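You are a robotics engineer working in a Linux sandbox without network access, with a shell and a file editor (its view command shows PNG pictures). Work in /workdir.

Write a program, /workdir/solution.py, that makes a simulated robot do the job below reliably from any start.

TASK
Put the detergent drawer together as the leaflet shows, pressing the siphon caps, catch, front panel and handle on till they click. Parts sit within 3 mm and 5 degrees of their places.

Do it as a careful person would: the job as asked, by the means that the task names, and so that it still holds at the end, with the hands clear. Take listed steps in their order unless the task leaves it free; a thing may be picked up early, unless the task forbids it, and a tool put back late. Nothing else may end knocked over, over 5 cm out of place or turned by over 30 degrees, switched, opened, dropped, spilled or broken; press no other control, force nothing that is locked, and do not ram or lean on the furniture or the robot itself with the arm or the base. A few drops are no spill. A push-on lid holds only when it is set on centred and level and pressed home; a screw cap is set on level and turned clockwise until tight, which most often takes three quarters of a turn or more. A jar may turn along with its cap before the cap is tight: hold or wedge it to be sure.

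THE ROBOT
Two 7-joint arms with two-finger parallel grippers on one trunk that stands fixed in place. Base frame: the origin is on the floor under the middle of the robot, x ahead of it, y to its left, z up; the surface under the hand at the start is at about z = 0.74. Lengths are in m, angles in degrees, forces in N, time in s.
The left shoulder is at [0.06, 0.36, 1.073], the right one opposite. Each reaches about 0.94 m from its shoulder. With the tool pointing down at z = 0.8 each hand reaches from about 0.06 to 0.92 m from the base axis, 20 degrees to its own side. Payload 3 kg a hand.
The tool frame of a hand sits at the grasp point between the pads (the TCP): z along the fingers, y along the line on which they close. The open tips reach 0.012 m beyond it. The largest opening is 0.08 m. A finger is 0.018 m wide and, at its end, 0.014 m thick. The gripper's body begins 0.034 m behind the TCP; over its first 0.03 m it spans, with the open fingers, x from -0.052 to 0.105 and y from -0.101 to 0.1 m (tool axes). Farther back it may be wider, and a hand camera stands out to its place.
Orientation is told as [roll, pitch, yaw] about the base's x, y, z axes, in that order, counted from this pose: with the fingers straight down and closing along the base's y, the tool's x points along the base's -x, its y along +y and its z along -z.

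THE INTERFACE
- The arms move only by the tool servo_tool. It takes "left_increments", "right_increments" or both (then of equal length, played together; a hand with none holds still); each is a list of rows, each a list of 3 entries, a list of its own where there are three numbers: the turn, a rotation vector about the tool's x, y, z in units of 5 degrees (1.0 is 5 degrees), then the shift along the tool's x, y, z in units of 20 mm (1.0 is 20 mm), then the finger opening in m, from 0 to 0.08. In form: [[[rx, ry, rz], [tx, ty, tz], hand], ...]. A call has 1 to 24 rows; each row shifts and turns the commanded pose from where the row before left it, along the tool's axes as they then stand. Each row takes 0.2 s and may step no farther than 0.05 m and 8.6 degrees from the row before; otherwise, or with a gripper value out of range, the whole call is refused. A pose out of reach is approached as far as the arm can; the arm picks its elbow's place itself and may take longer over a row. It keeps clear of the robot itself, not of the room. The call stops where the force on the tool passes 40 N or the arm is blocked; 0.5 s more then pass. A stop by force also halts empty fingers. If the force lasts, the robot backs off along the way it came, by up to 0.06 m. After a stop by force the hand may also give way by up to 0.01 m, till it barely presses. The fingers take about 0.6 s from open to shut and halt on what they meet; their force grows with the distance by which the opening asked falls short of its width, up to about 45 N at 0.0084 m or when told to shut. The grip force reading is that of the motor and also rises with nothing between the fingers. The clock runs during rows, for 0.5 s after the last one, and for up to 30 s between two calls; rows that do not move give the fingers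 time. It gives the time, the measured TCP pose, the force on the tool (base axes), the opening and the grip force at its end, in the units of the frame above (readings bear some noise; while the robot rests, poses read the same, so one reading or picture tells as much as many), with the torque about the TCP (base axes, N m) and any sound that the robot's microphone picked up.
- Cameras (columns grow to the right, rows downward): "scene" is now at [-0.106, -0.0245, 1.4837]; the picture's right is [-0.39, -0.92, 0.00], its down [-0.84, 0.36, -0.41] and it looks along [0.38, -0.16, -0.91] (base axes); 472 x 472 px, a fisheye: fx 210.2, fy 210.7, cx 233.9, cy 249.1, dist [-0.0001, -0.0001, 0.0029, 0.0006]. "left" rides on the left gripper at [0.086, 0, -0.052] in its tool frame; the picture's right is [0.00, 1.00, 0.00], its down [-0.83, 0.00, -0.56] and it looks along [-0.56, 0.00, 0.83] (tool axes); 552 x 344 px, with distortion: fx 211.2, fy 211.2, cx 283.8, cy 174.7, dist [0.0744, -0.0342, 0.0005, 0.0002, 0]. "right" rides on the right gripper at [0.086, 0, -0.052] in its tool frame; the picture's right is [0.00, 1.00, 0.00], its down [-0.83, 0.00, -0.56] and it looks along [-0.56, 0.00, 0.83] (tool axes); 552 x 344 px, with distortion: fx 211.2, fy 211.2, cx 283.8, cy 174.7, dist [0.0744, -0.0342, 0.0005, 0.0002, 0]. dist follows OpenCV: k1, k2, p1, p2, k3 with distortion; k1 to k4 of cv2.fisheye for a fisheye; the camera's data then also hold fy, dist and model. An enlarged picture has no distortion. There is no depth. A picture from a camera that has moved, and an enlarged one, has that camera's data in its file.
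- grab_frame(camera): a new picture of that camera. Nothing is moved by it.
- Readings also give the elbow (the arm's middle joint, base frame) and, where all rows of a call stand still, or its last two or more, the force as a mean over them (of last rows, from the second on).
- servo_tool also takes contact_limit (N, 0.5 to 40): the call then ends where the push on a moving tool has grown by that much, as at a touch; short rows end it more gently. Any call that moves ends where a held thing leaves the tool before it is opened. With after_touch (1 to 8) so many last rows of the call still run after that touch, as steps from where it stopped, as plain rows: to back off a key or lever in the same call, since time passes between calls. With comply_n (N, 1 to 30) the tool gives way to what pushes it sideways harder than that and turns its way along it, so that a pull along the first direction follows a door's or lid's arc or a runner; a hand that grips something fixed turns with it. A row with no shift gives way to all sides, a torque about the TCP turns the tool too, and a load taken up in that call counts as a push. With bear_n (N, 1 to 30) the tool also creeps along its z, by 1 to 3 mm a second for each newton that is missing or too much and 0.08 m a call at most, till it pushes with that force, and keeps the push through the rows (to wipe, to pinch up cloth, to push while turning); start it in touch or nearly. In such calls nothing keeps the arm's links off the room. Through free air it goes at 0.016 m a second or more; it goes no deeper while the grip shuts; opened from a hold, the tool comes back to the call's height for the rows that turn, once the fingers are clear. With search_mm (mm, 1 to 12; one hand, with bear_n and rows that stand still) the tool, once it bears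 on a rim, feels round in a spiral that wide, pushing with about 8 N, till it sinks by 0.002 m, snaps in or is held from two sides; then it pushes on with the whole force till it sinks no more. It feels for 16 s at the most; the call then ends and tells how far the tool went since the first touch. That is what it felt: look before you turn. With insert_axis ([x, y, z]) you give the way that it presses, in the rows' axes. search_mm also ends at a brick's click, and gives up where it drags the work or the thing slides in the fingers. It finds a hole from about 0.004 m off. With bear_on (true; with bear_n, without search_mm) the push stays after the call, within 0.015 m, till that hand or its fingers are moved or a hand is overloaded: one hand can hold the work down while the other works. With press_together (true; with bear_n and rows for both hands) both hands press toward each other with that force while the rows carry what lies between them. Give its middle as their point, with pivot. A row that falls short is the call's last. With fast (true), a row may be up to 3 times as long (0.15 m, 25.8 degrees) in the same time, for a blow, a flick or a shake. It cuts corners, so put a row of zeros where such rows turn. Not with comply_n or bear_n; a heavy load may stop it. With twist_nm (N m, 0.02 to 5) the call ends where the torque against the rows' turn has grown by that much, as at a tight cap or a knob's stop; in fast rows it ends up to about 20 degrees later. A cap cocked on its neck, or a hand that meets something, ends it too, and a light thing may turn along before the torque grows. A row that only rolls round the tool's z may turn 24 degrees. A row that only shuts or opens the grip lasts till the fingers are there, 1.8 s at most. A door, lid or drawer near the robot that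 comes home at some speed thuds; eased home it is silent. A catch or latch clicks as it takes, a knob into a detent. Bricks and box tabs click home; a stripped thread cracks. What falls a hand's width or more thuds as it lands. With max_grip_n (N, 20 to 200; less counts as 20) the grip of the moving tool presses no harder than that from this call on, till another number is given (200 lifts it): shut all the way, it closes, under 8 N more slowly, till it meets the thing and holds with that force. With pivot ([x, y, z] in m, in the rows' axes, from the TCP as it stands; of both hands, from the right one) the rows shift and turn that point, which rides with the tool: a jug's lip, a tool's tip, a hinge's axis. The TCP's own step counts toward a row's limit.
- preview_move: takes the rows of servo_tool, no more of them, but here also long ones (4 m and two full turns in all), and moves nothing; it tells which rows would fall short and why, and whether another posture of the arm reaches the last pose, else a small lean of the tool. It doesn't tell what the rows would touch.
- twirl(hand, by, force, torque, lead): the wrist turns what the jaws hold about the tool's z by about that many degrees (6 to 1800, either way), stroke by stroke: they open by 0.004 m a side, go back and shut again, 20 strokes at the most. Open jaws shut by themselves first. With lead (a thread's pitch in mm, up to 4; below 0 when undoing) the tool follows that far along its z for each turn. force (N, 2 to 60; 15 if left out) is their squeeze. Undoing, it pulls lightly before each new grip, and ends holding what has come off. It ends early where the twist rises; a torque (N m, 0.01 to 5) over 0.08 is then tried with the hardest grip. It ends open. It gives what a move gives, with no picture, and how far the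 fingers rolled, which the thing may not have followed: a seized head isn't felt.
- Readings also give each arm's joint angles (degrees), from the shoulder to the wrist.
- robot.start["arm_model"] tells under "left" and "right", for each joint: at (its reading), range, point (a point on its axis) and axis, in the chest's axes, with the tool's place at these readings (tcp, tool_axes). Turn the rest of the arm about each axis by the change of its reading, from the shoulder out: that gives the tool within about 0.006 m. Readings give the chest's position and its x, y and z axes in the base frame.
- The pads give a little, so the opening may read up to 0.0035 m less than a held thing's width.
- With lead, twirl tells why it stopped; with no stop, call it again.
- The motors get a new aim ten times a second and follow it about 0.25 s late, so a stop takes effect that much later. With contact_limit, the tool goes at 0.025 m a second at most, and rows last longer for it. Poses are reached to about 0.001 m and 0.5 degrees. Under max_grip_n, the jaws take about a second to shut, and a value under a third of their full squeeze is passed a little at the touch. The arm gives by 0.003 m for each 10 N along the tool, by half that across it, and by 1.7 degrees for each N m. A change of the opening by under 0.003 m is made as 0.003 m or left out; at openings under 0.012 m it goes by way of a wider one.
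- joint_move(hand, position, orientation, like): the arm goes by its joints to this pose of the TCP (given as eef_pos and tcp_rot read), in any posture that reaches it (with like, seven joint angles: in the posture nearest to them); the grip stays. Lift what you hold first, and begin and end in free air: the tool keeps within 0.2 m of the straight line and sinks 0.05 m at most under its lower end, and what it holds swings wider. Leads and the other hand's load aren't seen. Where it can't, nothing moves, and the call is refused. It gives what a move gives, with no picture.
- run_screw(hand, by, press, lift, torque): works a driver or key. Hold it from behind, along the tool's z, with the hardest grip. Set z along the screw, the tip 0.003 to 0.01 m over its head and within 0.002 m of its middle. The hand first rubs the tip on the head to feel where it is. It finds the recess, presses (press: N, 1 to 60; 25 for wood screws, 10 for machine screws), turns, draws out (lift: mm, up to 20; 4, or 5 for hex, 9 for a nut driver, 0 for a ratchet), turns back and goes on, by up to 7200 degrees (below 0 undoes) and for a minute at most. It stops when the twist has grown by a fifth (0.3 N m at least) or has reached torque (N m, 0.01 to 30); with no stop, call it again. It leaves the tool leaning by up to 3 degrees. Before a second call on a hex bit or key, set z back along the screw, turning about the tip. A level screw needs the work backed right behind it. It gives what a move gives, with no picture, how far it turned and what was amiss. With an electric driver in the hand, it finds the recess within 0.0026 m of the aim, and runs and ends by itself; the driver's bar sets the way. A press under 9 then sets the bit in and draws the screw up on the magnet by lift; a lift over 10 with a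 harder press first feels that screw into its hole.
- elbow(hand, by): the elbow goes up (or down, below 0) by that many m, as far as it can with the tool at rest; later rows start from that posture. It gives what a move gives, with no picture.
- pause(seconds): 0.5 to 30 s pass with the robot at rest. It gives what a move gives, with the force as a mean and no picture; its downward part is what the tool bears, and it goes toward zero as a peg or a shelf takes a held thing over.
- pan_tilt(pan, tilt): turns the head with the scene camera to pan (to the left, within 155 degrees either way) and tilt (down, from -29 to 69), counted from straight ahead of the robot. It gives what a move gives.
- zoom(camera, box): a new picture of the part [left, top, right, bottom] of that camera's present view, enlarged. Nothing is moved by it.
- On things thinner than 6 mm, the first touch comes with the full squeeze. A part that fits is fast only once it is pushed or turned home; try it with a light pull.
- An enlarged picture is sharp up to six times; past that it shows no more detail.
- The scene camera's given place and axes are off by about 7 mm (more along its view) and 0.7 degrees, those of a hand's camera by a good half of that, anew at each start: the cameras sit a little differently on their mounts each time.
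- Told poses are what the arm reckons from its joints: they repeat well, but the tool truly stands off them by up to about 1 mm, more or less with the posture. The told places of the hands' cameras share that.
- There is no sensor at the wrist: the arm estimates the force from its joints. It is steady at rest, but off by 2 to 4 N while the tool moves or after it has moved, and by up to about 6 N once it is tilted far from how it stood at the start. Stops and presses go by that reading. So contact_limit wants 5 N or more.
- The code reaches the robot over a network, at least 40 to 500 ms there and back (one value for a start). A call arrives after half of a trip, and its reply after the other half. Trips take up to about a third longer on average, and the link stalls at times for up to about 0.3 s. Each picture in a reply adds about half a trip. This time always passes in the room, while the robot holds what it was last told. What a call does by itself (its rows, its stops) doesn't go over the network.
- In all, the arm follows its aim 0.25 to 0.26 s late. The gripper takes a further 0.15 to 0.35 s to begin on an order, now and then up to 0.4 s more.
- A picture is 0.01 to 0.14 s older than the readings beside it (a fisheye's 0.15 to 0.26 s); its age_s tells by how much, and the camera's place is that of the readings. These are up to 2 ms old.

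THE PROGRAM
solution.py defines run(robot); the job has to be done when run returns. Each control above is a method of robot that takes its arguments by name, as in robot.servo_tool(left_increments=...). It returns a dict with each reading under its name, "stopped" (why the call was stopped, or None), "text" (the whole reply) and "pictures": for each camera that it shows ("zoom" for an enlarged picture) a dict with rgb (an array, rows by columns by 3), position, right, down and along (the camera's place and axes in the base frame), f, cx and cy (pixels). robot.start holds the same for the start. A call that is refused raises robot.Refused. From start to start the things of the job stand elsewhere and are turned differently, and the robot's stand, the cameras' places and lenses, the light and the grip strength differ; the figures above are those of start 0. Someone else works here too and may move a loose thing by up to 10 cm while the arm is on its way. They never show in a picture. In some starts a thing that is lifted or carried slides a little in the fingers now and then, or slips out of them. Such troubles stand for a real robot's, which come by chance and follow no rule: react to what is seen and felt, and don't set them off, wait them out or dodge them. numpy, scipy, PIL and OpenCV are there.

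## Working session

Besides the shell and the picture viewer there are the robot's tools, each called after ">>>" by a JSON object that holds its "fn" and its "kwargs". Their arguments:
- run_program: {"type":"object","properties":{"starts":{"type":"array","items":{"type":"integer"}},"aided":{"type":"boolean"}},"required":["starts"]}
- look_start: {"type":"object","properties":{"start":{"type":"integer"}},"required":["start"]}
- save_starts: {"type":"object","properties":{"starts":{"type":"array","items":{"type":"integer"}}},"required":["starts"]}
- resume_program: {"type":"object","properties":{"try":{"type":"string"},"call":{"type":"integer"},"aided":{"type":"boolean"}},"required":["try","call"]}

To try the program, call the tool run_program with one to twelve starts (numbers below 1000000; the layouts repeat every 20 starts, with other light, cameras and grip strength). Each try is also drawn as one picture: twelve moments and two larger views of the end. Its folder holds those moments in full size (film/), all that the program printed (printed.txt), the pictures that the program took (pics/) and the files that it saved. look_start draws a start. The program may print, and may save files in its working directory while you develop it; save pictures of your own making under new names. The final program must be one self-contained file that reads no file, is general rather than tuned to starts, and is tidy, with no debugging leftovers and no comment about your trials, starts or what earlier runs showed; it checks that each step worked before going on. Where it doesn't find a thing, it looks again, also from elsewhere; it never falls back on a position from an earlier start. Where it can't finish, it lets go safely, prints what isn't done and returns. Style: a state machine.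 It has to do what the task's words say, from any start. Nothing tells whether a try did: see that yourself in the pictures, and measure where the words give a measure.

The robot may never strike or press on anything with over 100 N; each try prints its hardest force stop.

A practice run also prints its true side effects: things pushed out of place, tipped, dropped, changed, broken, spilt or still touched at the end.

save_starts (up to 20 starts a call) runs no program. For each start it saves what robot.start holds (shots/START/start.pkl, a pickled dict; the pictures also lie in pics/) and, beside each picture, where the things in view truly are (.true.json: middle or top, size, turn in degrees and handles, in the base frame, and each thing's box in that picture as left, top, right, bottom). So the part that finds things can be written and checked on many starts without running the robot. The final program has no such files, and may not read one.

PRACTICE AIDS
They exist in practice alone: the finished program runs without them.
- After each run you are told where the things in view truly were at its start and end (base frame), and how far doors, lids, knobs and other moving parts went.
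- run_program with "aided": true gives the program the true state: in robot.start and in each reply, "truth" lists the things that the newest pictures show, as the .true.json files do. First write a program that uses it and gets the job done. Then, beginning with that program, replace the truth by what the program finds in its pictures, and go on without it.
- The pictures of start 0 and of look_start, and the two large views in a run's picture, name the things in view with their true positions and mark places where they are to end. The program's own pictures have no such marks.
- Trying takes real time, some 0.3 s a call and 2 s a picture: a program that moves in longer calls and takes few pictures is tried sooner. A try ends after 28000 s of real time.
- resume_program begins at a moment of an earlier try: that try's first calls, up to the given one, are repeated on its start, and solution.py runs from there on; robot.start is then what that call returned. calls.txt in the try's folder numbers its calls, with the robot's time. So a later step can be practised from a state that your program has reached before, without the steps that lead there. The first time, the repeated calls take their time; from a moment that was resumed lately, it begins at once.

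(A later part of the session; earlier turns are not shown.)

View /workdir/runs/002_start1/pics/000_scene.png

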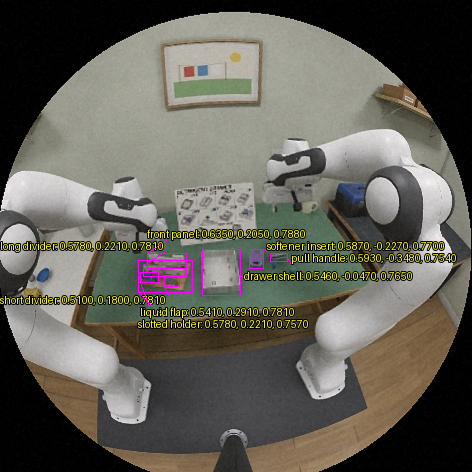

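```bash
cd /workdir; python3 -c "
import json,pickle
for s in range(20):
    d=json.load(open(f'shots/{s}/pics/000_scene.true.json'))
    st=pickle.load(open(f'shots/{s}/start.pkl','rb'))
    print('---',s, st['left_eef_pos'], st['right_eef_pos'], st['head pan, tilt'], st['chest position'])
    for t in d['things']:
        print('  %-16s'%t['name'],t['centre'],t['size'],t['yaw'],t['tilt'],t['foot_top_z'], {k:v for k,v in t.items() if k not in ('name','centre','size','yaw','tilt','foot_top_z','box')})
" | sed 's/ {}//'
```

```text
--- 0 [0.4644, 0.2232, 1.0624] [0.4739, -0.2533, 1.0475] [-22.9, 65.8] [-0.0, -0.0, 1.073]
  drawer shell     [0.64, -0.074, 0.765] [0.167, 0.227, 0.05] -86.0 0 [0.74, 0.79]
  long divider     [0.522, 0.232, 0.781] [0.013, 0.213, 0.062] 14.0 0 [0.75, 0.812]
  short divider    [0.483, 0.162, 0.781] [0.062, 0.003, 0.062] -76.0 0 [0.75, 0.812]
  liquid flap      [0.454, 0.273, 0.781] [0.086, 0.003, 0.062] -76.0 0 [0.75, 0.812]
  softener insert  [0.727, -0.229, 0.77] [0.062, 0.104, 0.06] -70.0 0 [0.74, 0.8]
  siphon cap       [0.471, -0.191, 0.749] [0.021, 0.021, 0.033] 49.0 85 [0.738, 0.761]
  siphon cap       [0.521, -0.213, 0.756] [0.021, 0.021, 0.033] -60.0 0 [0.74, 0.773]
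  stop catch       [0.429, -0.325, 0.755] [0.028, 0.016, 0.031] -90.0 0 [0.74, 0.771]
  front panel      [0.578, 0.246, 0.788] [0.19, 0.014, 0.076] -76.0 0 [0.75, 0.826]
  pull handle      [0.78, -0.409, 0.754] [0.092, 0.029, 0.028] -4.0 0 [0.74, 0.768]
  slotted holder   [0.522, 0.232, 0.757] [0.23, 0.16, 0.034] -76.0 0 [0.74, 0.774]
--- 1 [0.5282, 0.2366, 0.9887] [0.5745, -0.327, 1.0634] [-8.7, 43.9] [-0.0002, -0.0, 1.073]
  drawer shell     [0.546, -0.047, 0.765] [0.167, 0.227, 0.05] -92.0 0 [0.74, 0.79]
  long divider     [0.578, 0.221, 0.781] [0.013, 0.213, 0.062] -15.0 0 [0.75, 0.812]
  short divider    [0.51, 0.18, 0.781] [0.062, 0.003, 0.062] -105.0 0 [0.75, 0.812]
  liquid flap      [0.541, 0.291, 0.781] [0.086, 0.003, 0.062] -105.0 0 [0.75, 0.812]
  softener insert  [0.587, -0.227, 0.77] [0.062, 0.104, 0.06] -108.0 0 [0.74, 0.8]
  siphon cap       [0.542, -0.309, 0.756] [0.021, 0.021, 0.033] -77.0 0 [0.74, 0.773]
  siphon cap       [0.477, -0.235, 0.756] [0.021, 0.021, 0.033] -81.0 0 [0.74, 0.773]
  stop catch       [0.499, -0.39, 0.755] [0.028, 0.016, 0.031] -56.0 0 [0.74, 0.771]
  front panel      [0.635, 0.205, 0.788] [0.19, 0.014, 0.076] -105.0 0 [0.75, 0.826]
  pull handle      [0.593, -0.348, 0.754] [0.092, 0.029, 0.028] -85.0 0 [0.74, 0.768]
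  slotted holder   [0.578, 0.221, 0.757] [0.23, 0.16, 0.034] -105.0 0 [0.74, 0.774]
--- 2 [0.5252, 0.3413, 1.0444] [0.5954, -0.1553, 1.0558] [1.2, 52.7] [-0.0, 0.0, 1.073]
  drawer shell     [0.622, 0.011, 0.765] [0.167, 0.227, 0.05] 82.0 0 [0.74, 0.79]
  long divider     [0.666, 0.309, 0.781] [0.013, 0.213, 0.062] -16.0 0 [0.75, 0.812]
  short divider    [0.597, 0.269, 0.781] [0.062, 0.003, 0.062] -106.0 0 [0.75, 0.812]
  liquid flap      [0.629, 0.379, 0.781] [0.086, 0.003, 0.062] -106.0 0 [0.75, 0.812]
  softener insert  [0.47, 0.193, 0.77] [0.062, 0.104, 0.06] 139.0 0 [0.74, 0.8]
  siphon cap       [0.61, -0.146, 0.749] [0.021, 0.021, 0.033] -52.0 85 [0.738, 0.761]
  stop catch       [0.565, -0.268, 0.748] [0.028, 0.016, 0.031] -4.0 90 [0.74, 0.756]
  front panel      [0.722, 0.292, 0.788] [0.19, 0.014, 0.076] -106.0 0 [0.75, 0.826]
  pull handle      [0.671, -0.28, 0.754] [0.092, 0.029, 0.028] -62.0 0 [0.74, 0.768]
  slotted holder   [0.666, 0.309, 0.757] [0.23, 0.16, 0.034] -106.0 0 [0.74, 0.774]
  leaflet          [0.931, -0.028, 0.873] [0.42, 0.193, 0.265] -92.0 0 [0.74, 1.005]
--- 3 [0.5209, 0.161, 1.0863] [0.5669, -0.3192, 1.0042] [-0.6, 36.6] [-0.0002, 0.0, 1.0731]
  drawer shell     [0.645, -0.08, 0.765] [0.167, 0.227, 0.05] -90.0 0 [0.74, 0.79]
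  long divider     [0.612, 0.187, 0.781] [0.013, 0.213, 0.062] 24.0 0 [0.75, 0.812]
  short divider    [0.584, 0.112, 0.781] [0.062, 0.003, 0.062] -66.0 0 [0.75, 0.812]
  liquid flap      [0.538, 0.218, 0.781] [0.086, 0.003, 0.062] -66.0 0 [0.75, 0.812]
  softener insert  [0.721, -0.288, 0.77] [0.062, 0.104, 0.06] -2.0 0 [0.74, 0.8]
  siphon cap       [0.575, -0.205, 0.749] [0.021, 0.021, 0.033] 160.0 85 [0.738, 0.761]
  siphon cap       [0.557, -0.276, 0.749] [0.021, 0.021, 0.033] 36.0 85 [0.738, 0.761]
  stop catch       [0.596, -0.371, 0.755] [0.028, 0.016, 0.031] -112.0 0 [0.74, 0.771]
  front panel      [0.665, 0.21, 0.788] [0.19, 0.014, 0.076] -66.0 0 [0.75, 0.826]
  pull handle      [0.626, -0.286, 0.754] [0.092, 0.029, 0.028] 68.0 0 [0.74, 0.768]
  slotted holder   [0.612, 0.187, 0.757] [0.23, 0.16, 0.034] -66.0 0 [0.74, 0.774]
--- 4 [0.5798, 0.1869, 1.0167] [0.4822, -0.2262, 1.0759] [-23.8, 22.9] [0.0, 0.0001, 1.073]
  drawer shell     [0.617, -0.076, 0.765] [0.167, 0.227, 0.05] 180.0 0 [0.74, 0.79]
  long divider     [0.718, 0.196, 0.781] [0.013, 0.213, 0.062] -17.0 0 [0.75, 0.812]
  short divider    [0.648, 0.157, 0.781] [0.062, 0.003, 0.062] -107.0 0 [0.75, 0.812]
  liquid flap      [0.682, 0.267, 0.781] [0.086, 0.003, 0.062] -107.0 0 [0.75, 0.812]
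  softener insert  [0.792, -0.286, 0.77] [0.062, 0.104, 0.06] 58.0 0 [0.74, 0.8]
  siphon cap       [0.646, -0.283, 0.749] [0.021, 0.021, 0.033] 55.0 85 [0.738, 0.761]
  siphon cap       [0.703, -0.27, 0.756] [0.021, 0.021, 0.033] -95.0 0 [0.74, 0.773]
  stop catch       [0.625, -0.41, 0.755] [0.028, 0.016, 0.031] -87.0 0 [0.74, 0.771]
  front panel      [0.774, 0.179, 0.788] [0.19, 0.014, 0.076] -107.0 0 [0.75, 0.826]
  pull handle      [0.663, -0.467, 0.754] [0.092, 0.029, 0.028] -1.0 0 [0.74, 0.768]
  slotted holder   [0.718, 0.196, 0.757] [0.23, 0.16, 0.034] -107.0 0 [0.74, 0.774]
--- 5 [0.6503, 0.1559, 0.9996] [0.4487, -0.4024, 1.0281] [-12.0, 53.9] [0.0, -0.0001, 1.073]
  drawer shell     [0.528, -0.147, 0.765] [0.167, 0.227, 0.05] -123.0 0 [0.74, 0.79]
  long divider     [0.549, 0.149, 0.781] [0.013, 0.213, 0.062] -19.0 0 [0.75, 0.812]
  short divider    [0.478, 0.112, 0.781] [0.062, 0.003, 0.062] -109.0 0 [0.75, 0.812]
  liquid flap      [0.516, 0.221, 0.781] [0.086, 0.003, 0.062] -109.0 0 [0.75, 0.812]
  softener insert  [0.612, -0.352, 0.77] [0.062, 0.104, 0.06] -172.0 0 [0.74, 0.8]
  siphon cap       [0.498, -0.354, 0.749] [0.021, 0.021, 0.033] -168.0 85 [0.738, 0.761]
  siphon cap       [0.492, -0.426, 0.756] [0.021, 0.021, 0.033] -83.0 0 [0.74, 0.773]
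  stop catch       [0.404, -0.347, 0.748] [0.028, 0.016, 0.031] -75.0 90 [0.74, 0.756]
  front panel      [0.605, 0.13, 0.788] [0.19, 0.014, 0.076] -109.0 0 [0.75, 0.826]
  pull handle      [0.62, -0.512, 0.754] [0.092, 0.029, 0.028] -29.0 0 [0.74, 0.768]
  slotted holder   [0.549, 0.149, 0.757] [0.23, 0.16, 0.034] -109.0 0 [0.74, 0.774]
  leaflet          [0.895, -0.177, 0.873] [0.42, 0.193, 0.265] -86.0 0 [0.74, 1.005]
--- 6 [0.6343, 0.1338, 1.0435] [0.5403, -0.3708, 1.0037] [-7.5, 50.4] [-0.0001, 0.0002, 1.0731]
  drawer shell     [0.607, -0.134, 0.765] [0.167, 0.227, 0.05] -94.0 0 [0.74, 0.79]
  long divider     [0.658, 0.186, 0.781] [0.013, 0.213, 0.062] 5.0 0 [0.75, 0.812]
  short divider    [0.608, 0.124, 0.781] [0.062, 0.003, 0.062] -85.0 0 [0.75, 0.812]
  liquid flap      [0.598, 0.238, 0.781] [0.086, 0.003, 0.062] -85.0 0 [0.75, 0.812]
  softener insert  [0.614, -0.321, 0.77] [0.062, 0.104, 0.06] -158.0 0 [0.74, 0.8]
  siphon cap       [0.53, -0.277, 0.749] [0.021, 0.021, 0.033] 69.0 85 [0.738, 0.761]
  siphon cap       [0.523, -0.432, 0.756] [0.021, 0.021, 0.033] -55.0 0 [0.74, 0.773]
  stop catch       [0.583, -0.45, 0.748] [0.028, 0.016, 0.031] 157.0 90 [0.74, 0.756]
  front panel      [0.716, 0.191, 0.788] [0.19, 0.014, 0.076] -85.0 0 [0.75, 0.826]
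  pull handle      [0.69, -0.488, 0.754] [0.092, 0.029, 0.028] -115.0 0 [0.74, 0.768]
  slotted holder   [0.658, 0.186, 0.757] [0.23, 0.16, 0.034] -85.0 0 [0.74, 0.774]
  leaflet          [0.933, -0.077, 0.873] [0.42, 0.193, 0.265] -105.0 0 [0.74, 1.005]
--- 7 [0.5973, 0.1806, 1.005] [0.5873, -0.2718, 1.0036] [-8.6, 55.2] [0.0, -0.0001, 1.0731]
  drawer shell     [0.661, -0.039, 0.765] [0.167, 0.227, 0.05] 7.0 0 [0.74, 0.79]
  long divider     [0.691, 0.302, 0.781] [0.013, 0.213, 0.062] -6.0 0 [0.75, 0.812]
  short divider    [0.63, 0.251, 0.781] [0.062, 0.003, 0.062] -96.0 0 [0.75, 0.812]
  liquid flap      [0.642, 0.365, 0.781] [0.086, 0.003, 0.062] -96.0 0 [0.75, 0.812]
  softener insert  [0.844, -0.339, 0.77] [0.062, 0.104, 0.06] 5.0 0 [0.74, 0.8]
  siphon cap       [0.487, -0.037, 0.749] [0.021, 0.021, 0.033] -85.0 85 [0.738, 0.761]
  siphon cap       [0.538, -0.241, 0.756] [0.021, 0.021, 0.033] -92.0 0 [0.74, 0.773]
  stop catch       [0.552, -0.304, 0.755] [0.028, 0.016, 0.031] -79.0 0 [0.74, 0.771]
  front panel      [0.749, 0.296, 0.788] [0.19, 0.014, 0.076] -96.0 0 [0.75, 0.826]
  pull handle      [0.729, -0.273, 0.754] [0.092, 0.029, 0.028] -111.0 0 [0.74, 0.768]
  slotted holder   [0.691, 0.302, 0.757] [0.23, 0.16, 0.034] -96.0 0 [0.74, 0.774]
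--- 8 [0.5688, 0.1708, 1.0379] [0.5026, -0.3473, 1.0734] [16.8, 63.0] [-0.0001, 0.0002, 1.0731]
  drawer shell     [0.683, -0.242, 0.765] [0.167, 0.227, 0.05] -9.0 0 [0.74, 0.79]
  long divider     [0.617, 0.163, 0.781] [0.013, 0.213, 0.062] -16.0 0 [0.75, 0.812]
  short divider    [0.549, 0.123, 0.781] [0.062, 0.003, 0.062] -106.0 0 [0.75, 0.812]
  liquid flap      [0.58, 0.234, 0.781] [0.086, 0.003, 0.062] -106.0 0 [0.75, 0.812]
  softener insert  [0.509, -0.084, 0.77] [0.062, 0.104, 0.06] 16.0 0 [0.74, 0.8]
  siphon cap       [0.543, -0.237, 0.749] [0.021, 0.021, 0.033] -166.0 85 [0.738, 0.761]
  siphon cap       [0.492, -0.248, 0.756] [0.021, 0.021, 0.033] -117.0 0 [0.74, 0.773]
  stop catch       [0.465, -0.408, 0.748] [0.028, 0.016, 0.031] -13.0 90 [0.74, 0.756]
  front panel      [0.674, 0.147, 0.788] [0.19, 0.014, 0.076] -106.0 0 [0.75, 0.826]
  pull handle      [0.631, -0.449, 0.754] [0.092, 0.029, 0.028] 98.0 0 [0.74, 0.768]
  slotted holder   [0.617, 0.163, 0.757] [0.23, 0.16, 0.034] -106.0 0 [0.74, 0.774]
--- 9 [0.6403, 0.1216, 0.9932] [0.4661, -0.2873, 1.0731] [6.9, 58.6] [-0.0002, -0.0002, 1.073]
  drawer shell     [0.672, -0.108, 0.765] [0.167, 0.227, 0.05] -82.0 0 [0.74, 0.79]
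  long divider     [0.747, 0.155, 0.781] [0.013, 0.213, 0.062] -10.0 0 [0.75, 0.812]
  short divider    [0.683, 0.108, 0.781] [0.062, 0.003, 0.062] -100.0 0 [0.75, 0.812]
  liquid flap      [0.703, 0.221, 0.781] [0.086, 0.003, 0.062] -100.0 0 [0.75, 0.812]
  softener insert  [0.766, -0.297, 0.77] [0.062, 0.104, 0.06] -108.0 0 [0.74, 0.8]
  siphon cap       [0.567, -0.288, 0.749] [0.021, 0.021, 0.033] 117.0 85 [0.738, 0.761]
  siphon cap       [0.619, -0.384, 0.749] [0.021, 0.021, 0.033] 7.0 85 [0.738, 0.761]
  stop catch       [0.664, -0.498, 0.748] [0.028, 0.016, 0.031] 142.0 90 [0.74, 0.756]
  front panel      [0.805, 0.145, 0.788] [0.19, 0.014, 0.076] -100.0 0 [0.75, 0.826]
  pull handle      [0.733, -0.474, 0.754] [0.092, 0.029, 0.028] 79.0 0 [0.74, 0.768]
  slotted holder   [0.747, 0.155, 0.757] [0.23, 0.16, 0.034] -100.0 0 [0.74, 0.774]
--- 10 [0.5792, 0.2377, 1.0848] [0.6024, -0.2412, 1.0919] [-2.4, 37.8] [-0.0, 0.0001, 1.0731]
  drawer shell     [0.69, -0.063, 0.765] [0.167, 0.227, 0.05] -124.0 0 [0.74, 0.79]
  long divider     [0.615, 0.232, 0.781] [0.013, 0.213, 0.062] 20.0 0 [0.75, 0.812]
  short divider    [0.583, 0.16, 0.781] [0.062, 0.003, 0.062] -70.0 0 [0.75, 0.812]
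  liquid flap      [0.544, 0.268, 0.781] [0.086, 0.003, 0.062] -70.0 0 [0.75, 0.812]
  softener insert  [0.731, -0.25, 0.77] [0.062, 0.104, 0.06] 84.0 0 [0.74, 0.8]
  siphon cap       [0.617, -0.268, 0.749] [0.021, 0.021, 0.033] 70.0 85 [0.738, 0.761]
  siphon cap       [0.547, -0.308, 0.756] [0.021, 0.021, 0.033] -121.0 0 [0.74, 0.773]
  stop catch       [0.662, -0.382, 0.755] [0.028, 0.016, 0.031] -63.0 0 [0.74, 0.771]
  front panel      [0.67, 0.252, 0.788] [0.19, 0.014, 0.076] -70.0 0 [0.75, 0.826]
  pull handle      [0.714, -0.418, 0.754] [0.092, 0.029, 0.028] -88.0 0 [0.74, 0.768]
  slotted holder   [0.615, 0.232, 0.757] [0.23, 0.16, 0.034] -70.0 0 [0.74, 0.774]
--- 11 [0.6047, 0.2324, 0.9896] [0.529, -0.3384, 1.0345] [0.1, 37.2] [0.0, -0.0001, 1.0731]
  drawer shell     [0.745, -0.099, 0.765] [0.167, 0.227, 0.05] 65.0 0 [0.74, 0.79]
  long divider     [0.747, 0.168, 0.781] [0.013, 0.213, 0.062] -6.0 0 [0.75, 0.812]
  short divider    [0.686, 0.116, 0.781] [0.062, 0.003, 0.062] -96.0 0 [0.75, 0.812]
  liquid flap      [0.698, 0.231, 0.781] [0.086, 0.003, 0.062] -96.0 0 [0.75, 0.812]
  softener insert  [0.74, -0.274, 0.77] [0.062, 0.104, 0.06] -96.0 0 [0.74, 0.8]
  siphon cap       [0.523, -0.258, 0.756] [0.021, 0.021, 0.033] -59.0 0 [0.74, 0.773]
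  siphon cap       [0.551, -0.2, 0.756] [0.021, 0.021, 0.033] -97.0 0 [0.74, 0.773]
  stop catch       [0.509, -0.353, 0.755] [0.028, 0.016, 0.031] -84.0 0 [0.74, 0.771]
  front panel      [0.805, 0.161, 0.788] [0.19, 0.014, 0.076] -96.0 0 [0.75, 0.826]
  pull handle      [0.755, -0.43, 0.754] [0.092, 0.029, 0.028] 12.0 0 [0.74, 0.768]
  slotted holder   [0.747, 0.168, 0.757] [0.23, 0.16, 0.034] -96.0 0 [0.74, 0.774]
--- 12 [0.4798, 0.2155, 0.9919] [0.6275, -0.24, 1.0435] [-2.8, 50.6] [0.0002, -0.0001, 1.0729]
  drawer shell     [0.567, -0.011, 0.765] [0.167, 0.227, 0.05] 106.0 0 [0.74, 0.79]
  long divider     [0.651, 0.261, 0.781] [0.013, 0.213, 0.062] 15.0 0 [0.75, 0.812]
  short divider    [0.612, 0.192, 0.781] [0.062, 0.003, 0.062] -75.0 0 [0.75, 0.812]
  liquid flap      [0.583, 0.303, 0.781] [0.086, 0.003, 0.062] -75.0 0 [0.75, 0.812]
  softener insert  [0.652, -0.202, 0.77] [0.062, 0.104, 0.06] 43.0 0 [0.74, 0.8]
  siphon cap       [0.423, -0.172, 0.749] [0.021, 0.021, 0.033] 149.0 85 [0.738, 0.761]
  siphon cap       [0.553, -0.237, 0.749] [0.021, 0.021, 0.033] -130.0 85 [0.738, 0.761]
  stop catch       [0.444, -0.226, 0.755] [0.028, 0.016, 0.031] -56.0 0 [0.74, 0.771]
  front panel      [0.707, 0.276, 0.788] [0.19, 0.014, 0.076] -75.0 0 [0.75, 0.826]
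  pull handle      [0.757, -0.379, 0.754] [0.092, 0.029, 0.028] -114.0 0 [0.74, 0.768]
  slotted holder   [0.651, 0.261, 0.757] [0.23, 0.16, 0.034] -75.0 0 [0.74, 0.774]
  leaflet          [0.912, -0.128, 0.873] [0.42, 0.193, 0.265] -91.0 0 [0.74, 1.005]
--- 13 [0.6219, 0.2915, 0.9867] [0.4909, -0.251, 1.016] [-12.5, 35.4] [-0.0, -0.0, 1.073]
  drawer shell     [0.551, -0.048, 0.765] [0.167, 0.227, 0.05] -171.0 0 [0.74, 0.79]
  long divider     [0.463, 0.226, 0.781] [0.013, 0.213, 0.062] 0.0 0 [0.75, 0.812]
  short divider    [0.408, 0.169, 0.781] [0.062, 0.003, 0.062] -90.0 0 [0.75, 0.812]
  liquid flap      [0.409, 0.284, 0.781] [0.086, 0.003, 0.062] -90.0 0 [0.75, 0.812]
  softener insert  [0.373, -0.064, 0.77] [0.062, 0.104, 0.06] 177.0 0 [0.74, 0.8]
  siphon cap       [0.575, -0.211, 0.756] [0.021, 0.021, 0.033] -114.0 0 [0.74, 0.773]
  siphon cap       [0.533, -0.331, 0.756] [0.021, 0.021, 0.033] -66.0 0 [0.74, 0.773]
  stop catch       [0.4, -0.32, 0.748] [0.028, 0.016, 0.031] 28.0 90 [0.74, 0.756]
  front panel      [0.522, 0.226, 0.788] [0.19, 0.014, 0.076] -90.0 0 [0.75, 0.826]
  pull handle      [0.602, -0.32, 0.754] [0.092, 0.029, 0.028] -73.0 0 [0.74, 0.768]
  slotted holder   [0.463, 0.226, 0.757] [0.23, 0.16, 0.034] -90.0 0 [0.74, 0.774]
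  leaflet          [0.88, 0.057, 0.873] [0.42, 0.193, 0.265] -93.0 0 [0.74, 1.005]
--- 14 [0.5216, 0.1949, 1.006] [0.5082, -0.2732, 1.0675] [6.0, 42.5] [0.0001, 0.0002, 1.073]
  drawer shell     [0.83, -0.089, 0.765] [0.167, 0.227, 0.05] -6.0 0 [0.74, 0.79]
  long divider     [0.668, 0.301, 0.781] [0.013, 0.213, 0.062] 19.0 0 [0.75, 0.812]
  short divider    [0.635, 0.229, 0.781] [0.062, 0.003, 0.062] -71.0 0 [0.75, 0.812]
  liquid flap      [0.597, 0.337, 0.781] [0.086, 0.003, 0.062] -71.0 0 [0.75, 0.812]
  softener insert  [0.655, -0.439, 0.77] [0.062, 0.104, 0.06] 99.0 0 [0.74, 0.8]
  siphon cap       [0.613, 0.011, 0.749] [0.021, 0.021, 0.033] -128.0 85 [0.738, 0.761]
  siphon cap       [0.607, -0.156, 0.756] [0.021, 0.021, 0.033] -122.0 0 [0.74, 0.773]
  stop catch       [0.574, -0.322, 0.755] [0.028, 0.016, 0.031] -99.0 0 [0.74, 0.771]
  front panel      [0.723, 0.32, 0.788] [0.19, 0.014, 0.076] -71.0 0 [0.75, 0.826]
  pull handle      [0.728, -0.309, 0.754] [0.092, 0.029, 0.028] -146.0 0 [0.74, 0.768]
  slotted holder   [0.668, 0.301, 0.757] [0.23, 0.16, 0.034] -71.0 0 [0.74, 0.774]
--- 15 [0.5611, 0.2836, 1.0788] [0.5331, -0.1884, 1.0239] [5.9, 49.0] [-0.0001, 0.0001, 1.073]
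  drawer shell     [0.542, 0.057, 0.765] [0.167, 0.227, 0.05] -89.0 0 [0.74, 0.79]
  long divider     [0.519, 0.352, 0.781] [0.013, 0.213, 0.062] -4.0 0 [0.75, 0.812]
  short divider    [0.461, 0.298, 0.781] [0.062, 0.003, 0.062] -94.0 0 [0.75, 0.812]
  liquid flap      [0.469, 0.413, 0.781] [0.086, 0.003, 0.062] -94.0 0 [0.75, 0.812]
  softener insert  [0.633, -0.179, 0.77] [0.062, 0.104, 0.06] 95.0 0 [0.74, 0.8]
  siphon cap       [0.48, -0.078, 0.756] [0.021, 0.021, 0.033] -51.0 0 [0.74, 0.773]
  siphon cap       [0.569, -0.087, 0.756] [0.021, 0.021, 0.033] -84.0 0 [0.74, 0.773]
  stop catch       [0.46, -0.169, 0.755] [0.028, 0.016, 0.031] -96.0 0 [0.74, 0.771]
  front panel      [0.578, 0.348, 0.788] [0.19, 0.014, 0.076] -94.0 0 [0.75, 0.826]
  pull handle      [0.735, -0.155, 0.754] [0.092, 0.029, 0.028] -77.0 0 [0.74, 0.768]
  slotted holder   [0.519, 0.352, 0.757] [0.23, 0.16, 0.034] -94.0 0 [0.74, 0.774]
  leaflet          [0.916, 0.174, 0.873] [0.42, 0.193, 0.265] -91.0 0 [0.74, 1.005]
--- 16 [0.5888, 0.2056, 1.0475] [0.5164, -0.1834, 1.0886] [10.2, 54.1] [0.0, 0.0001, 1.073]
  drawer shell     [0.68, 0.023, 0.765] [0.167, 0.227, 0.05] 93.0 0 [0.74, 0.79]
  long divider     [0.622, 0.258, 0.781] [0.013, 0.213, 0.062] 2.0 0 [0.75, 0.812]
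  short divider    [0.569, 0.199, 0.781] [0.062, 0.003, 0.062] -88.0 0 [0.75, 0.812]
  liquid flap      [0.564, 0.314, 0.781] [0.086, 0.003, 0.062] -88.0 0 [0.75, 0.812]
  softener insert  [0.785, -0.157, 0.77] [0.062, 0.104, 0.06] 172.0 0 [0.74, 0.8]
  siphon cap       [0.644, -0.203, 0.749] [0.021, 0.021, 0.033] -94.0 85 [0.738, 0.761]
  siphon cap       [0.603, -0.208, 0.756] [0.021, 0.021, 0.033] -69.0 0 [0.74, 0.773]
  stop catch       [0.702, -0.231, 0.755] [0.028, 0.016, 0.031] -82.0 0 [0.74, 0.771]
  front panel      [0.68, 0.261, 0.788] [0.19, 0.014, 0.076] -88.0 0 [0.75, 0.826]
  pull handle      [0.788, -0.31, 0.754] [0.092, 0.029, 0.028] 122.0 0 [0.74, 0.768]
  slotted holder   [0.622, 0.258, 0.757] [0.23, 0.16, 0.034] -88.0 0 [0.74, 0.774]
--- 17 [0.6121, 0.3327, 0.9935] [0.5302, -0.1823, 1.0287] [10.4, 47.8] [0.0001, -0.0001, 1.0728]
  drawer shell     [0.66, -0.031, 0.765] [0.167, 0.227, 0.05] 4.0 0 [0.74, 0.79]
  long divider     [0.641, 0.281, 0.781] [0.013, 0.213, 0.062] -3.0 0 [0.75, 0.812]
  short divider    [0.582, 0.227, 0.781] [0.062, 0.003, 0.062] -93.0 0 [0.75, 0.812]
  liquid flap      [0.589, 0.342, 0.781] [0.086, 0.003, 0.062] -93.0 0 [0.75, 0.812]
  softener insert  [0.86, 0.019, 0.77] [0.062, 0.104, 0.06] -172.0 0 [0.74, 0.8]
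  siphon cap       [0.651, -0.179, 0.756] [0.021, 0.021, 0.033] -94.0 0 [0.74, 0.773]
  siphon cap       [0.506, -0.227, 0.756] [0.021, 0.021, 0.033] -90.0 0 [0.74, 0.773]
  stop catch       [0.661, -0.235, 0.755] [0.028, 0.016, 0.031] -98.0 0 [0.74, 0.771]
  front panel      [0.699, 0.278, 0.788] [0.19, 0.014, 0.076] -93.0 0 [0.75, 0.826]
  pull handle      [0.754, -0.261, 0.754] [0.092, 0.029, 0.028] 177.0 0 [0.74, 0.768]
  slotted holder   [0.641, 0.281, 0.757] [0.23, 0.16, 0.034] -93.0 0 [0.74, 0.774]
--- 18 [0.4991, 0.1826, 1.0248] [0.5059, -0.2351, 1.0062] [9.1, 40.2] [0.0001, -0.0001, 1.0729]
  drawer shell     [0.733, 0.024, 0.765] [0.167, 0.227, 0.05] -88.0 0 [0.74, 0.79]
  long divider     [0.734, 0.272, 0.781] [0.013, 0.213, 0.062] 23.0 0 [0.75, 0.812]
  short divider    [0.707, 0.197, 0.781] [0.062, 0.003, 0.062] -67.0 0 [0.75, 0.812]
  liquid flap      [0.661, 0.303, 0.781] [0.086, 0.003, 0.062] -67.0 0 [0.75, 0.812]
  softener insert  [0.863, -0.122, 0.77] [0.062, 0.104, 0.06] 78.0 0 [0.74, 0.8]
  siphon cap       [0.757, -0.1, 0.749] [0.021, 0.021, 0.033] 53.0 85 [0.738, 0.761]
  siphon cap       [0.575, -0.213, 0.756] [0.021, 0.021, 0.033] -98.0 0 [0.74, 0.773]
  stop catch       [0.746, -0.175, 0.755] [0.028, 0.016, 0.031] -56.0 0 [0.74, 0.771]
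  front panel      [0.788, 0.295, 0.788] [0.19, 0.014, 0.076] -67.0 0 [0.75, 0.826]
  pull handle      [0.902, -0.293, 0.754] [0.092, 0.029, 0.028] -133.0 0 [0.74, 0.768]
  slotted holder   [0.734, 0.272, 0.757] [0.23, 0.16, 0.034] -67.0 0 [0.74, 0.774]
--- 19 [0.6026, 0.289, 1.0098] [0.5738, -0.2315, 1.045] [-13.6, 47.9] [0.0001, 0.0, 1.0729]
  drawer shell     [0.557, -0.01, 0.765] [0.167, 0.227, 0.05] 2.0 0 [0.74, 0.79]
  long divider     [0.674, 0.263, 0.781] [0.013, 0.213, 0.062] -12.0 0 [0.75, 0.812]
  short divider    [0.608, 0.218, 0.781] [0.062, 0.003, 0.062] -102.0 0 [0.75, 0.812]
  liquid flap      [0.633, 0.331, 0.781] [0.086, 0.003, 0.062] -102.0 0 [0.75, 0.812]
  softener insert  [0.76, -0.195, 0.77] [0.062, 0.104, 0.06] -50.0 0 [0.74, 0.8]
  siphon cap       [0.589, -0.21, 0.749] [0.021, 0.021, 0.033] 106.0 85 [0.738, 0.761]
  siphon cap       [0.539, -0.165, 0.756] [0.021, 0.021, 0.033] -96.0 0 [0.74, 0.773]
  stop catch       [0.68, -0.284, 0.755] [0.028, 0.016, 0.031] -119.0 0 [0.74, 0.771]
  front panel      [0.731, 0.25, 0.788] [0.19, 0.014, 0.076] -102.0 0 [0.75, 0.826]
  pull handle      [0.619, -0.407, 0.754] [0.092, 0.029, 0.028] -103.0 0 [0.74, 0.768]
  slotted holder   [0.674, 0.263, 0.757] [0.23, 0.16, 0.034] -102.0 0 [0.74, 0.774]
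```

```bash
mkdir -p /workdir/dev && cd /workdir && cat > dev/xlib.py <<'EOF'
import numpy as np, os, pickle, time
from scipy.spatial.transform import Rotation as Rot
R0=np.diag([-1.,1,-1])
def rpy2R(r): return Rot.from_euler('xyz',r,degrees=True).as_matrix()@R0
def R2rpy(R): return Rot.from_matrix(R@R0).as_euler('xyz',degrees=True)
class B:
    def __init__(s,robot):
        s.r=robot; s.st=dict(robot.start); s.g={h:s.st[h+'_grip_width'] for h in('left','right')}; s.n=0
    def up(s,o):
        s.st.update(o); return o
    def pose(s,h): return np.array(s.st[h+'_eef_pos']),rpy2R(s.st[h+'_tcp_rot'])
    def rows(s,h,p,R,g=None,step=0.045,ang=8):
        p0,Ra=s.pose(h)
        if g is not None: s.g[h]=g
        rv=Rot.from_matrix(Ra.T@R).as_rotvec()
        n=max(1,int(np.ceil(max(np.linalg.norm(p-p0)/step,np.degrees(np.linalg.norm(rv))/ang))))
        out=[];Rc=Ra
        for i in range(n):
            out.append([(np.degrees(rv)/n/5).tolist(),(Rc.T@(p-p0)/n/0.02).tolist(),s.g[h]])
            Rc=Rc@Rot.from_rotvec(rv/n).as_matrix()
        return out
    def move(s,h,p,R=None,g=None,step=0.045,**k):
        p=np.array(p,float)
        if R is None: R=s.pose(h)[1]
        R=np.array(R,float)
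        if R.shape==(3,): R=rpy2R(R)
        rows=s.rows(h,p,R,g,step)
        for i in range(0,len(rows),24):
            o=s.up(s.r.servo_tool(**{h+'_increments':rows[i:i+24]},**k))
            if o['stopped']: print('stopped',o['stopped']);break
        return o
    def save(s,name,pic,extra=None):
        pickle.dump((pic,{k:v for k,v in s.st.items() if k!='pictures'},extra),open(name+'.pkl','wb'))
EOF
cat dev/xlib.py > solution.py; cat >> solution.py <<'EOF'
def run(robot):
    b=B(robot)
    print(os.getcwd(), os.listdir('.'))
    print(robot.start.get('truth'))
    o=b.move('left',[0.45,0.35,1.05],[0,0,0]); print(o['text']); print(o.keys(), o['pictures'].keys())
    o=b.move('right',[0.70,-0.05,1.0],[0,-30,0]); print(o['text'])
    o=robot.grab_frame(camera='right'); print(o['text'])
    o=robot.zoom(camera='right',box=[130,70,430,290]); print(o['text']); print({k:(v if k!='rgb' else v.shape) for k,v in o['pictures']['zoom'].items()})
    o=b.move('right',[0.60,-0.05,1.05],[0,-30,0]); print(o['text'])
    o=robot.grab_frame(camera='right')
    o=robot.zoom(camera='right',box=[160,70,400,220]); print(o['text'])
    o=robot.zoom(camera='scene',box=[170,175,270,250]); print(o['text'])
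EOF
```

```text
(no output)
```

>>> {"fn": "run_program", "kwargs": {"starts": [1], "aided": true}}

```text
start 1: the program ran to its end; ended at 5 s after 8 calls; force stops 0; side effects: none; picture: runs/003_start1/film.png
truly, at the start (base frame, m): drawer shell middle [0.546, -0.047, 0.765], turned -92.0 degrees; long divider middle [0.578, 0.221, 0.781], turned -15.0 degrees; short divider middle [0.51, 0.18, 0.781], turned -105.0 degrees; liquid flap middle [0.541, 0.291, 0.781], turned -105.0 degrees; softener insert middle [0.587, -0.227, 0.77], turned -108.0 degrees; siphon cap middle [0.542, -0.309, 0.756], turned -77.0 degrees; siphon cap middle [0.477, -0.235, 0.756], turned -81.0 degrees; stop catch middle [0.499, -0.39, 0.755], turned -56.0 degrees; front panel middle [0.635, 0.205, 0.788], turned -105.0 degrees; pull handle middle [0.593, -0.348, 0.754], turned -85.0 degrees; slotted holder middle [0.578, 0.221, 0.757], turned -105.0 degrees
truly, at the end (base frame, m): drawer shell middle [0.546, -0.047, 0.765], turned -92.0 degrees; long divider middle [0.578, 0.221, 0.781], turned -15.0 degrees; short divider middle [0.51, 0.18, 0.781], turned -105.0 degrees; liquid flap middle [0.541, 0.291, 0.781], turned -105.0 degrees; softener insert middle [0.587, -0.227, 0.77], turned -108.0 degrees; front panel middle [0.635, 0.205, 0.788], turned -105.0 degrees; pull handle middle [0.593, -0.348, 0.754], turned -85.0 degrees; leaflet middle [0.869, -0.066, 0.873], turned -89.0 degrees; slotted holder middle [0.578, 0.221, 0.757], turned -105.0 degrees
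 [-8.7, 43.9]
dict_keys(['stopped', 'text', 't', 'left_eef_pos', 'left_tcp_rot', 'left_contact_force', 'left_ft_torque', 'left_grip_width', 'left_grip_force', 'left_joint angles', 'left_elbow', 'right_eef_pos', 'right_tcp_rot', 'right_contact_force', 'right_ft_torque', 'right_grip_width', 'right_grip_force', 'right_joint angles', 'right_elbow', "left joints allow a turn about the tool's z of", 'chest position', 'chest axes', 'head pan, tilt', 'truth', 'pictures']) dict_keys([])
t: 3.4
left_eef_pos: [0.4497, 0.3492, 1.0502]
left_tcp_rot: [0.0, 0.0, 0.0]
left_contact_force: [-1.6, 0.1, -2.4]
left_ft_torque: [-0.05, -0.23, -0.1]
left_grip_width: 0.08
left_grip_force: 0.0
left_joint angles: [3.6, -26.4, -2.0, 148.8, -1.0, 57.6, 2.4]
left_elbow: [-0.006, 0.367, 1.3929]
right_eef_pos: [0.699, -0.05, 1.0005]
right_tcp_rot: [-0.1, -30.2, 0.1]
right_contact_force: [-0.3, 0.9, 1.3]
right_ft_torque: [-0.15, -0.04, -0.05]
right_grip_width: 0.08
right_grip_force: 0.0
right_joint angles: [22.1, 22.4, 4.6, 107.2, -33.7, 26.8, 53.1]
right_elbow: [0.2401, -0.28, 1.3341]
right joints allow a turn about the tool's z of: [120.0, -280.0]
chest position: [-0.0004, -0.0002, 1.073]
chest axes: [[1.0, 0.0001, 0.0001], [-0.0001, 1.0, 0.0002], [-0.0001, -0.0002, 1.0]]
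head pan, tilt: [-8.7, 43.9]
taken
1.60 times; it has an f, cx and cy of its own
{'position': array([ 0.5983, -0.0494,  1.0021]), 'right': array([-4.8e-03,  1.0e+00,  2.0e-04]), 'down': array([0.4311, 0.0019, 0.9023]), 'along': array([ 0.9023,  0.0044, -0.4311]), 'f': 338.7, 'cx': 281.8, 'cy': 165.2, 'age_s': 0.033, 'rgb': (347, 552, 3)}
t: 4.8
left_eef_pos: [0.4506, 0.3497, 1.0494]
left_tcp_rot: [0.0, 0.1, 0.0]
left_contact_force: [-1.8, 1.8, -1.8]
left_ft_torque: [-0.31, -0.12, -0.08]
left_grip_width: 0.08
left_grip_force: 0.0
left_joint angles: [3.6, -26.3, -2.0, 148.7, -1.0, 57.6, 2.3]
left_elbow: [-0.006, 0.367, 1.3929]
right_eef_pos: [0.6012, -0.0503, 1.0489]
right_tcp_rot: [0.0, -30.2, 0.1]
right_contact_force: [-1.2, 0.8, 1.9]
right_ft_torque: [-0.11, 0.04, -0.02]
right_grip_width: 0.08
right_grip_force: 0.1
right_joint angles: [24.5, 5.0, 6.5, 123.8, -33.6, 28.8, 57.3]
right_elbow: [0.1559, -0.3059, 1.3811]
right joints allow a turn about the tool's z of: [60.0, -260.0]
chest position: [0.0002, -0.0, 1.073]
chest axes: [[1.0, -0.0001, -0.0004], [0.0001, 1.0, -0.0001], [0.0004, 0.0001, 1.0]]
head pan, tilt: [-8.7, 43.9]
2.34 times; it has an f, cx and cy of its own
4.41 times; it has an f, cx and cy of its own
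```

```bash
cd /workdir; ls -R runs/003_start1; cat runs/003_start1/calls.txt; head -c 3500 runs/003_start1/printed.txt; cat runs/003_start1/pics/*zoom*.json
```

```text
runs/003_start1:
calls.txt
film
film.png
pics
printed.txt
solution.py

runs/003_start1/film:
00_0s.png
01_0s.png
02_0s.png
03_5s.png
04_5s.png
05_5s.png
06_5s.png
07_5s.png
08_5s.png
09_5s.png
10_5s.png
11_5s.png

runs/003_start1/pics:
000_left.json
000_left.png
000_right.json
000_right.png
000_scene.json
000_scene.png
003_right.json
003_right.png
004_zoom.json
004_zoom.png
006_right.json
006_right.png
007_zoom.json
007_zoom.png
008_zoom.json
008_zoom.png
1 1.4 s servo_tool
2 3.4 s servo_tool
3 3.4 s grab_frame
4 3.6 s zoom
5 4.8 s servo_tool
6 4.9 s grab_frame
7 5.0 s zoom
8 5.1 s zoom
/workdir/runs/003_start1 ['.link', 'solution.py', 'printed.txt', 'pics']
[{'name': 'drawer shell', 'centre': [0.546, -0.047, 0.765], 'size': [0.167, 0.227, 0.05], 'yaw': -92.0, 'tilt': 0, 'foot_top_z': [0.74, 0.79]}, {'name': 'long divider', 'centre': [0.578, 0.221, 0.781], 'size': [0.013, 0.213, 0.062], 'yaw': -15.0, 'tilt': 0, 'foot_top_z': [0.75, 0.812]}, {'name': 'short divider', 'centre': [0.51, 0.18, 0.781], 'size': [0.062, 0.003, 0.062], 'yaw': -105.0, 'tilt': 0, 'foot_top_z': [0.75, 0.812]}, {'name': 'liquid flap', 'centre': [0.541, 0.291, 0.781], 'size': [0.086, 0.003, 0.062], 'yaw': -105.0, 'tilt': 0, 'foot_top_z': [0.75, 0.812]}, {'name': 'softener insert', 'centre': [0.587, -0.227, 0.77], 'size': [0.062, 0.104, 0.06], 'yaw': -108.0, 'tilt': 0, 'foot_top_z': [0.74, 0.8]}, {'name': 'siphon cap', 'centre': [0.542, -0.309, 0.756], 'size': [0.021, 0.021, 0.033], 'yaw': -77.0, 'tilt': 0, 'foot_top_z': [0.74, 0.773]}, {'name': 'siphon cap', 'centre': [0.477, -0.235, 0.756], 'size': [0.021, 0.021, 0.033], 'yaw': -81.0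, 'tilt': 0, 'foot_top_z': [0.74, 0.773]}, {'name': 'stop catch', 'centre': [0.499, -0.39, 0.755], 'size': [0.028, 0.016, 0.031], 'yaw': -56.0, 'tilt': 0, 'foot_top_z': [0.74, 0.771]}, {'name': 'front panel', 'centre': [0.635, 0.205, 0.788], 'size': [0.19, 0.014, 0.076], 'yaw': -105.0, 'tilt': 0, 'foot_top_z': [0.75, 0.826]}, {'name': 'pull handle', 'centre': [0.593, -0.348, 0.754], 'size': [0.092, 0.029, 0.028], 'yaw': -85.0, 'tilt': 0, 'foot_top_z': [0.74, 0.768]}, {'name': 'slotted holder', 'centre': [0.578, 0.221, 0.757], 'size': [0.23, 0.16, 0.034], 'yaw': -105.0, 'tilt': 0, 'foot_top_z': [0.74, 0.774]}]
t: 1.4
left_eef_pos: [0.45, 0.3491, 1.0495]
left_tcp_rot: [-0.2, -0.1, 0.0]
left_contact_force: [-2.2, 0.4, -3.8]
left_ft_torque: [-0.11, -0.2, -0.02]
left_grip_width: 0.08
left_grip_force: 0.0
left_joint angles: [3.6, -26.4, -2.0, 148.9, -0.9, 57.4, 2.2]
left_elbow: [-0.007, 0.367, 1.3932]
right_eef_pos: [0.5746, -0.327, 1.0629]
right_tcp_rot: [0.0, 0.1, -0.1]
right_contact_force: [-0.6, 0.9, 0.2]
right_ft_torque: [-0.16, -0.04, 0.12]
right_grip_width: 0.08
right_grip_force: 0.1
right_joint angles: [1.2, -4.9, 2.4, 125.5, 0.2, 59.4, 3.6]
right_elbow: [0.115, -0.3553, 1.395]
left joints allow a turn about the tool's z of: [260.0, -170.0]
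chest position: [0.0001, -0.0001, 1.073]
chest axes: [[1.0, 0.0001, -0.0003], [-0.0001, 1.0, 0.0001], [0.0003, -0.0001, 1.0]]
head pan, tilt: [-8.7, 43.9]
dict_keys(['stopped', 'text', 't', 'left_eef_pos', 'left_tcp_rot', 'left_contact_force', 'left_ft_torque', 'left_grip_width', 'left_grip_force', 'left_joint angles', 'left_elbow', 'right_eef_pos', 'right_tcp_rot', 'right_contact_force', 'right_ft_torque', 'right_grip_width', 'right_grip_force', 'right_joint angles', 'right_elbow', "left joints allow a turn about the tool's z of", 'chest position', 'chest axes', 'head pan, tilt', 'truth', 'pictures']) dict_keys([])
t: 3.4
left_eef_pos: [0.4497, 0.3492, 1.0502]
left_tcp_rot: [0.0, 0.0, 0.0]
left_contact_force: [-1.6, 0.1, -2.4]
left_ft_torque: [-0.05, -0.23, -0.1]
left_grip_width: 0.08
left_grip_force: 0.0
left_joint angles: [3.6, -26.4, -2.0, 148.8, -1.0, 57.6, 2.4]
left_elbow: [-0.006, 0.367, 1.3929]
right_eef_pos: [0.699, -0.05, 1.0005]
right_tcp_rot: [-0.1, -30.2, 0.1]
right_contact_force: [-0.3, 0.9, 1.3]
right_ft_torque: [-0.15, -0.04, -0.05]
right_grip_width: 0.08
right_grip_force: 0.0
right_joint angles: [22.1, 22.4, 4.6, 107.2, -33.7, 26.8, 53.1]
right_elbow: [0.2401, -0.2{"position": [0.5983, -0.0494, 1.0021], "right": [-0.0048, 1.0, 0.0002], "down": [0.4311, 0.0019, 0.9023], "along": [0.9023, 0.0044, -0.4311], "f": 338.7, "cx": 281.8, "cy": 165.2, "age_s": 0.033}{"position": [0.4999, -0.0506, 1.0521], "right": [-0.0034, 1.0, 0.0001], "down": [0.4319, 0.0013, 0.9019], "along": [0.9019, 0.003, -0.432], "f": 494.1, "cx": 284.4, "cy": 241.0, "age_s": 0.036}{"position": [-0.077, -0.0133, 1.5129], "right": [-0.1514, -0.9885, 0.0], "down": [-0.6856, 0.105, -0.7204], "along": [0.712, -0.1091, -0.6936], "f": 927.3, "cx": 303.9, "cy": 409.9, "age_s": 0.248}
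```

```bash
cd /workdir; python3 -c "
from PIL import Image
a=Image.open('runs/003_start1/pics/007_zoom.png').rotate(180); a=a.resize((a.width*2,a.height*2),Image.LANCZOS); a.save('/tmp/a.png')
a=Image.open('runs/003_start1/pics/004_zoom.png').rotate(180); a=a.resize((a.width*2,a.height*2),Image.LANCZOS); a.save('/tmp/b.png')
"
```

```text
(no output)
```

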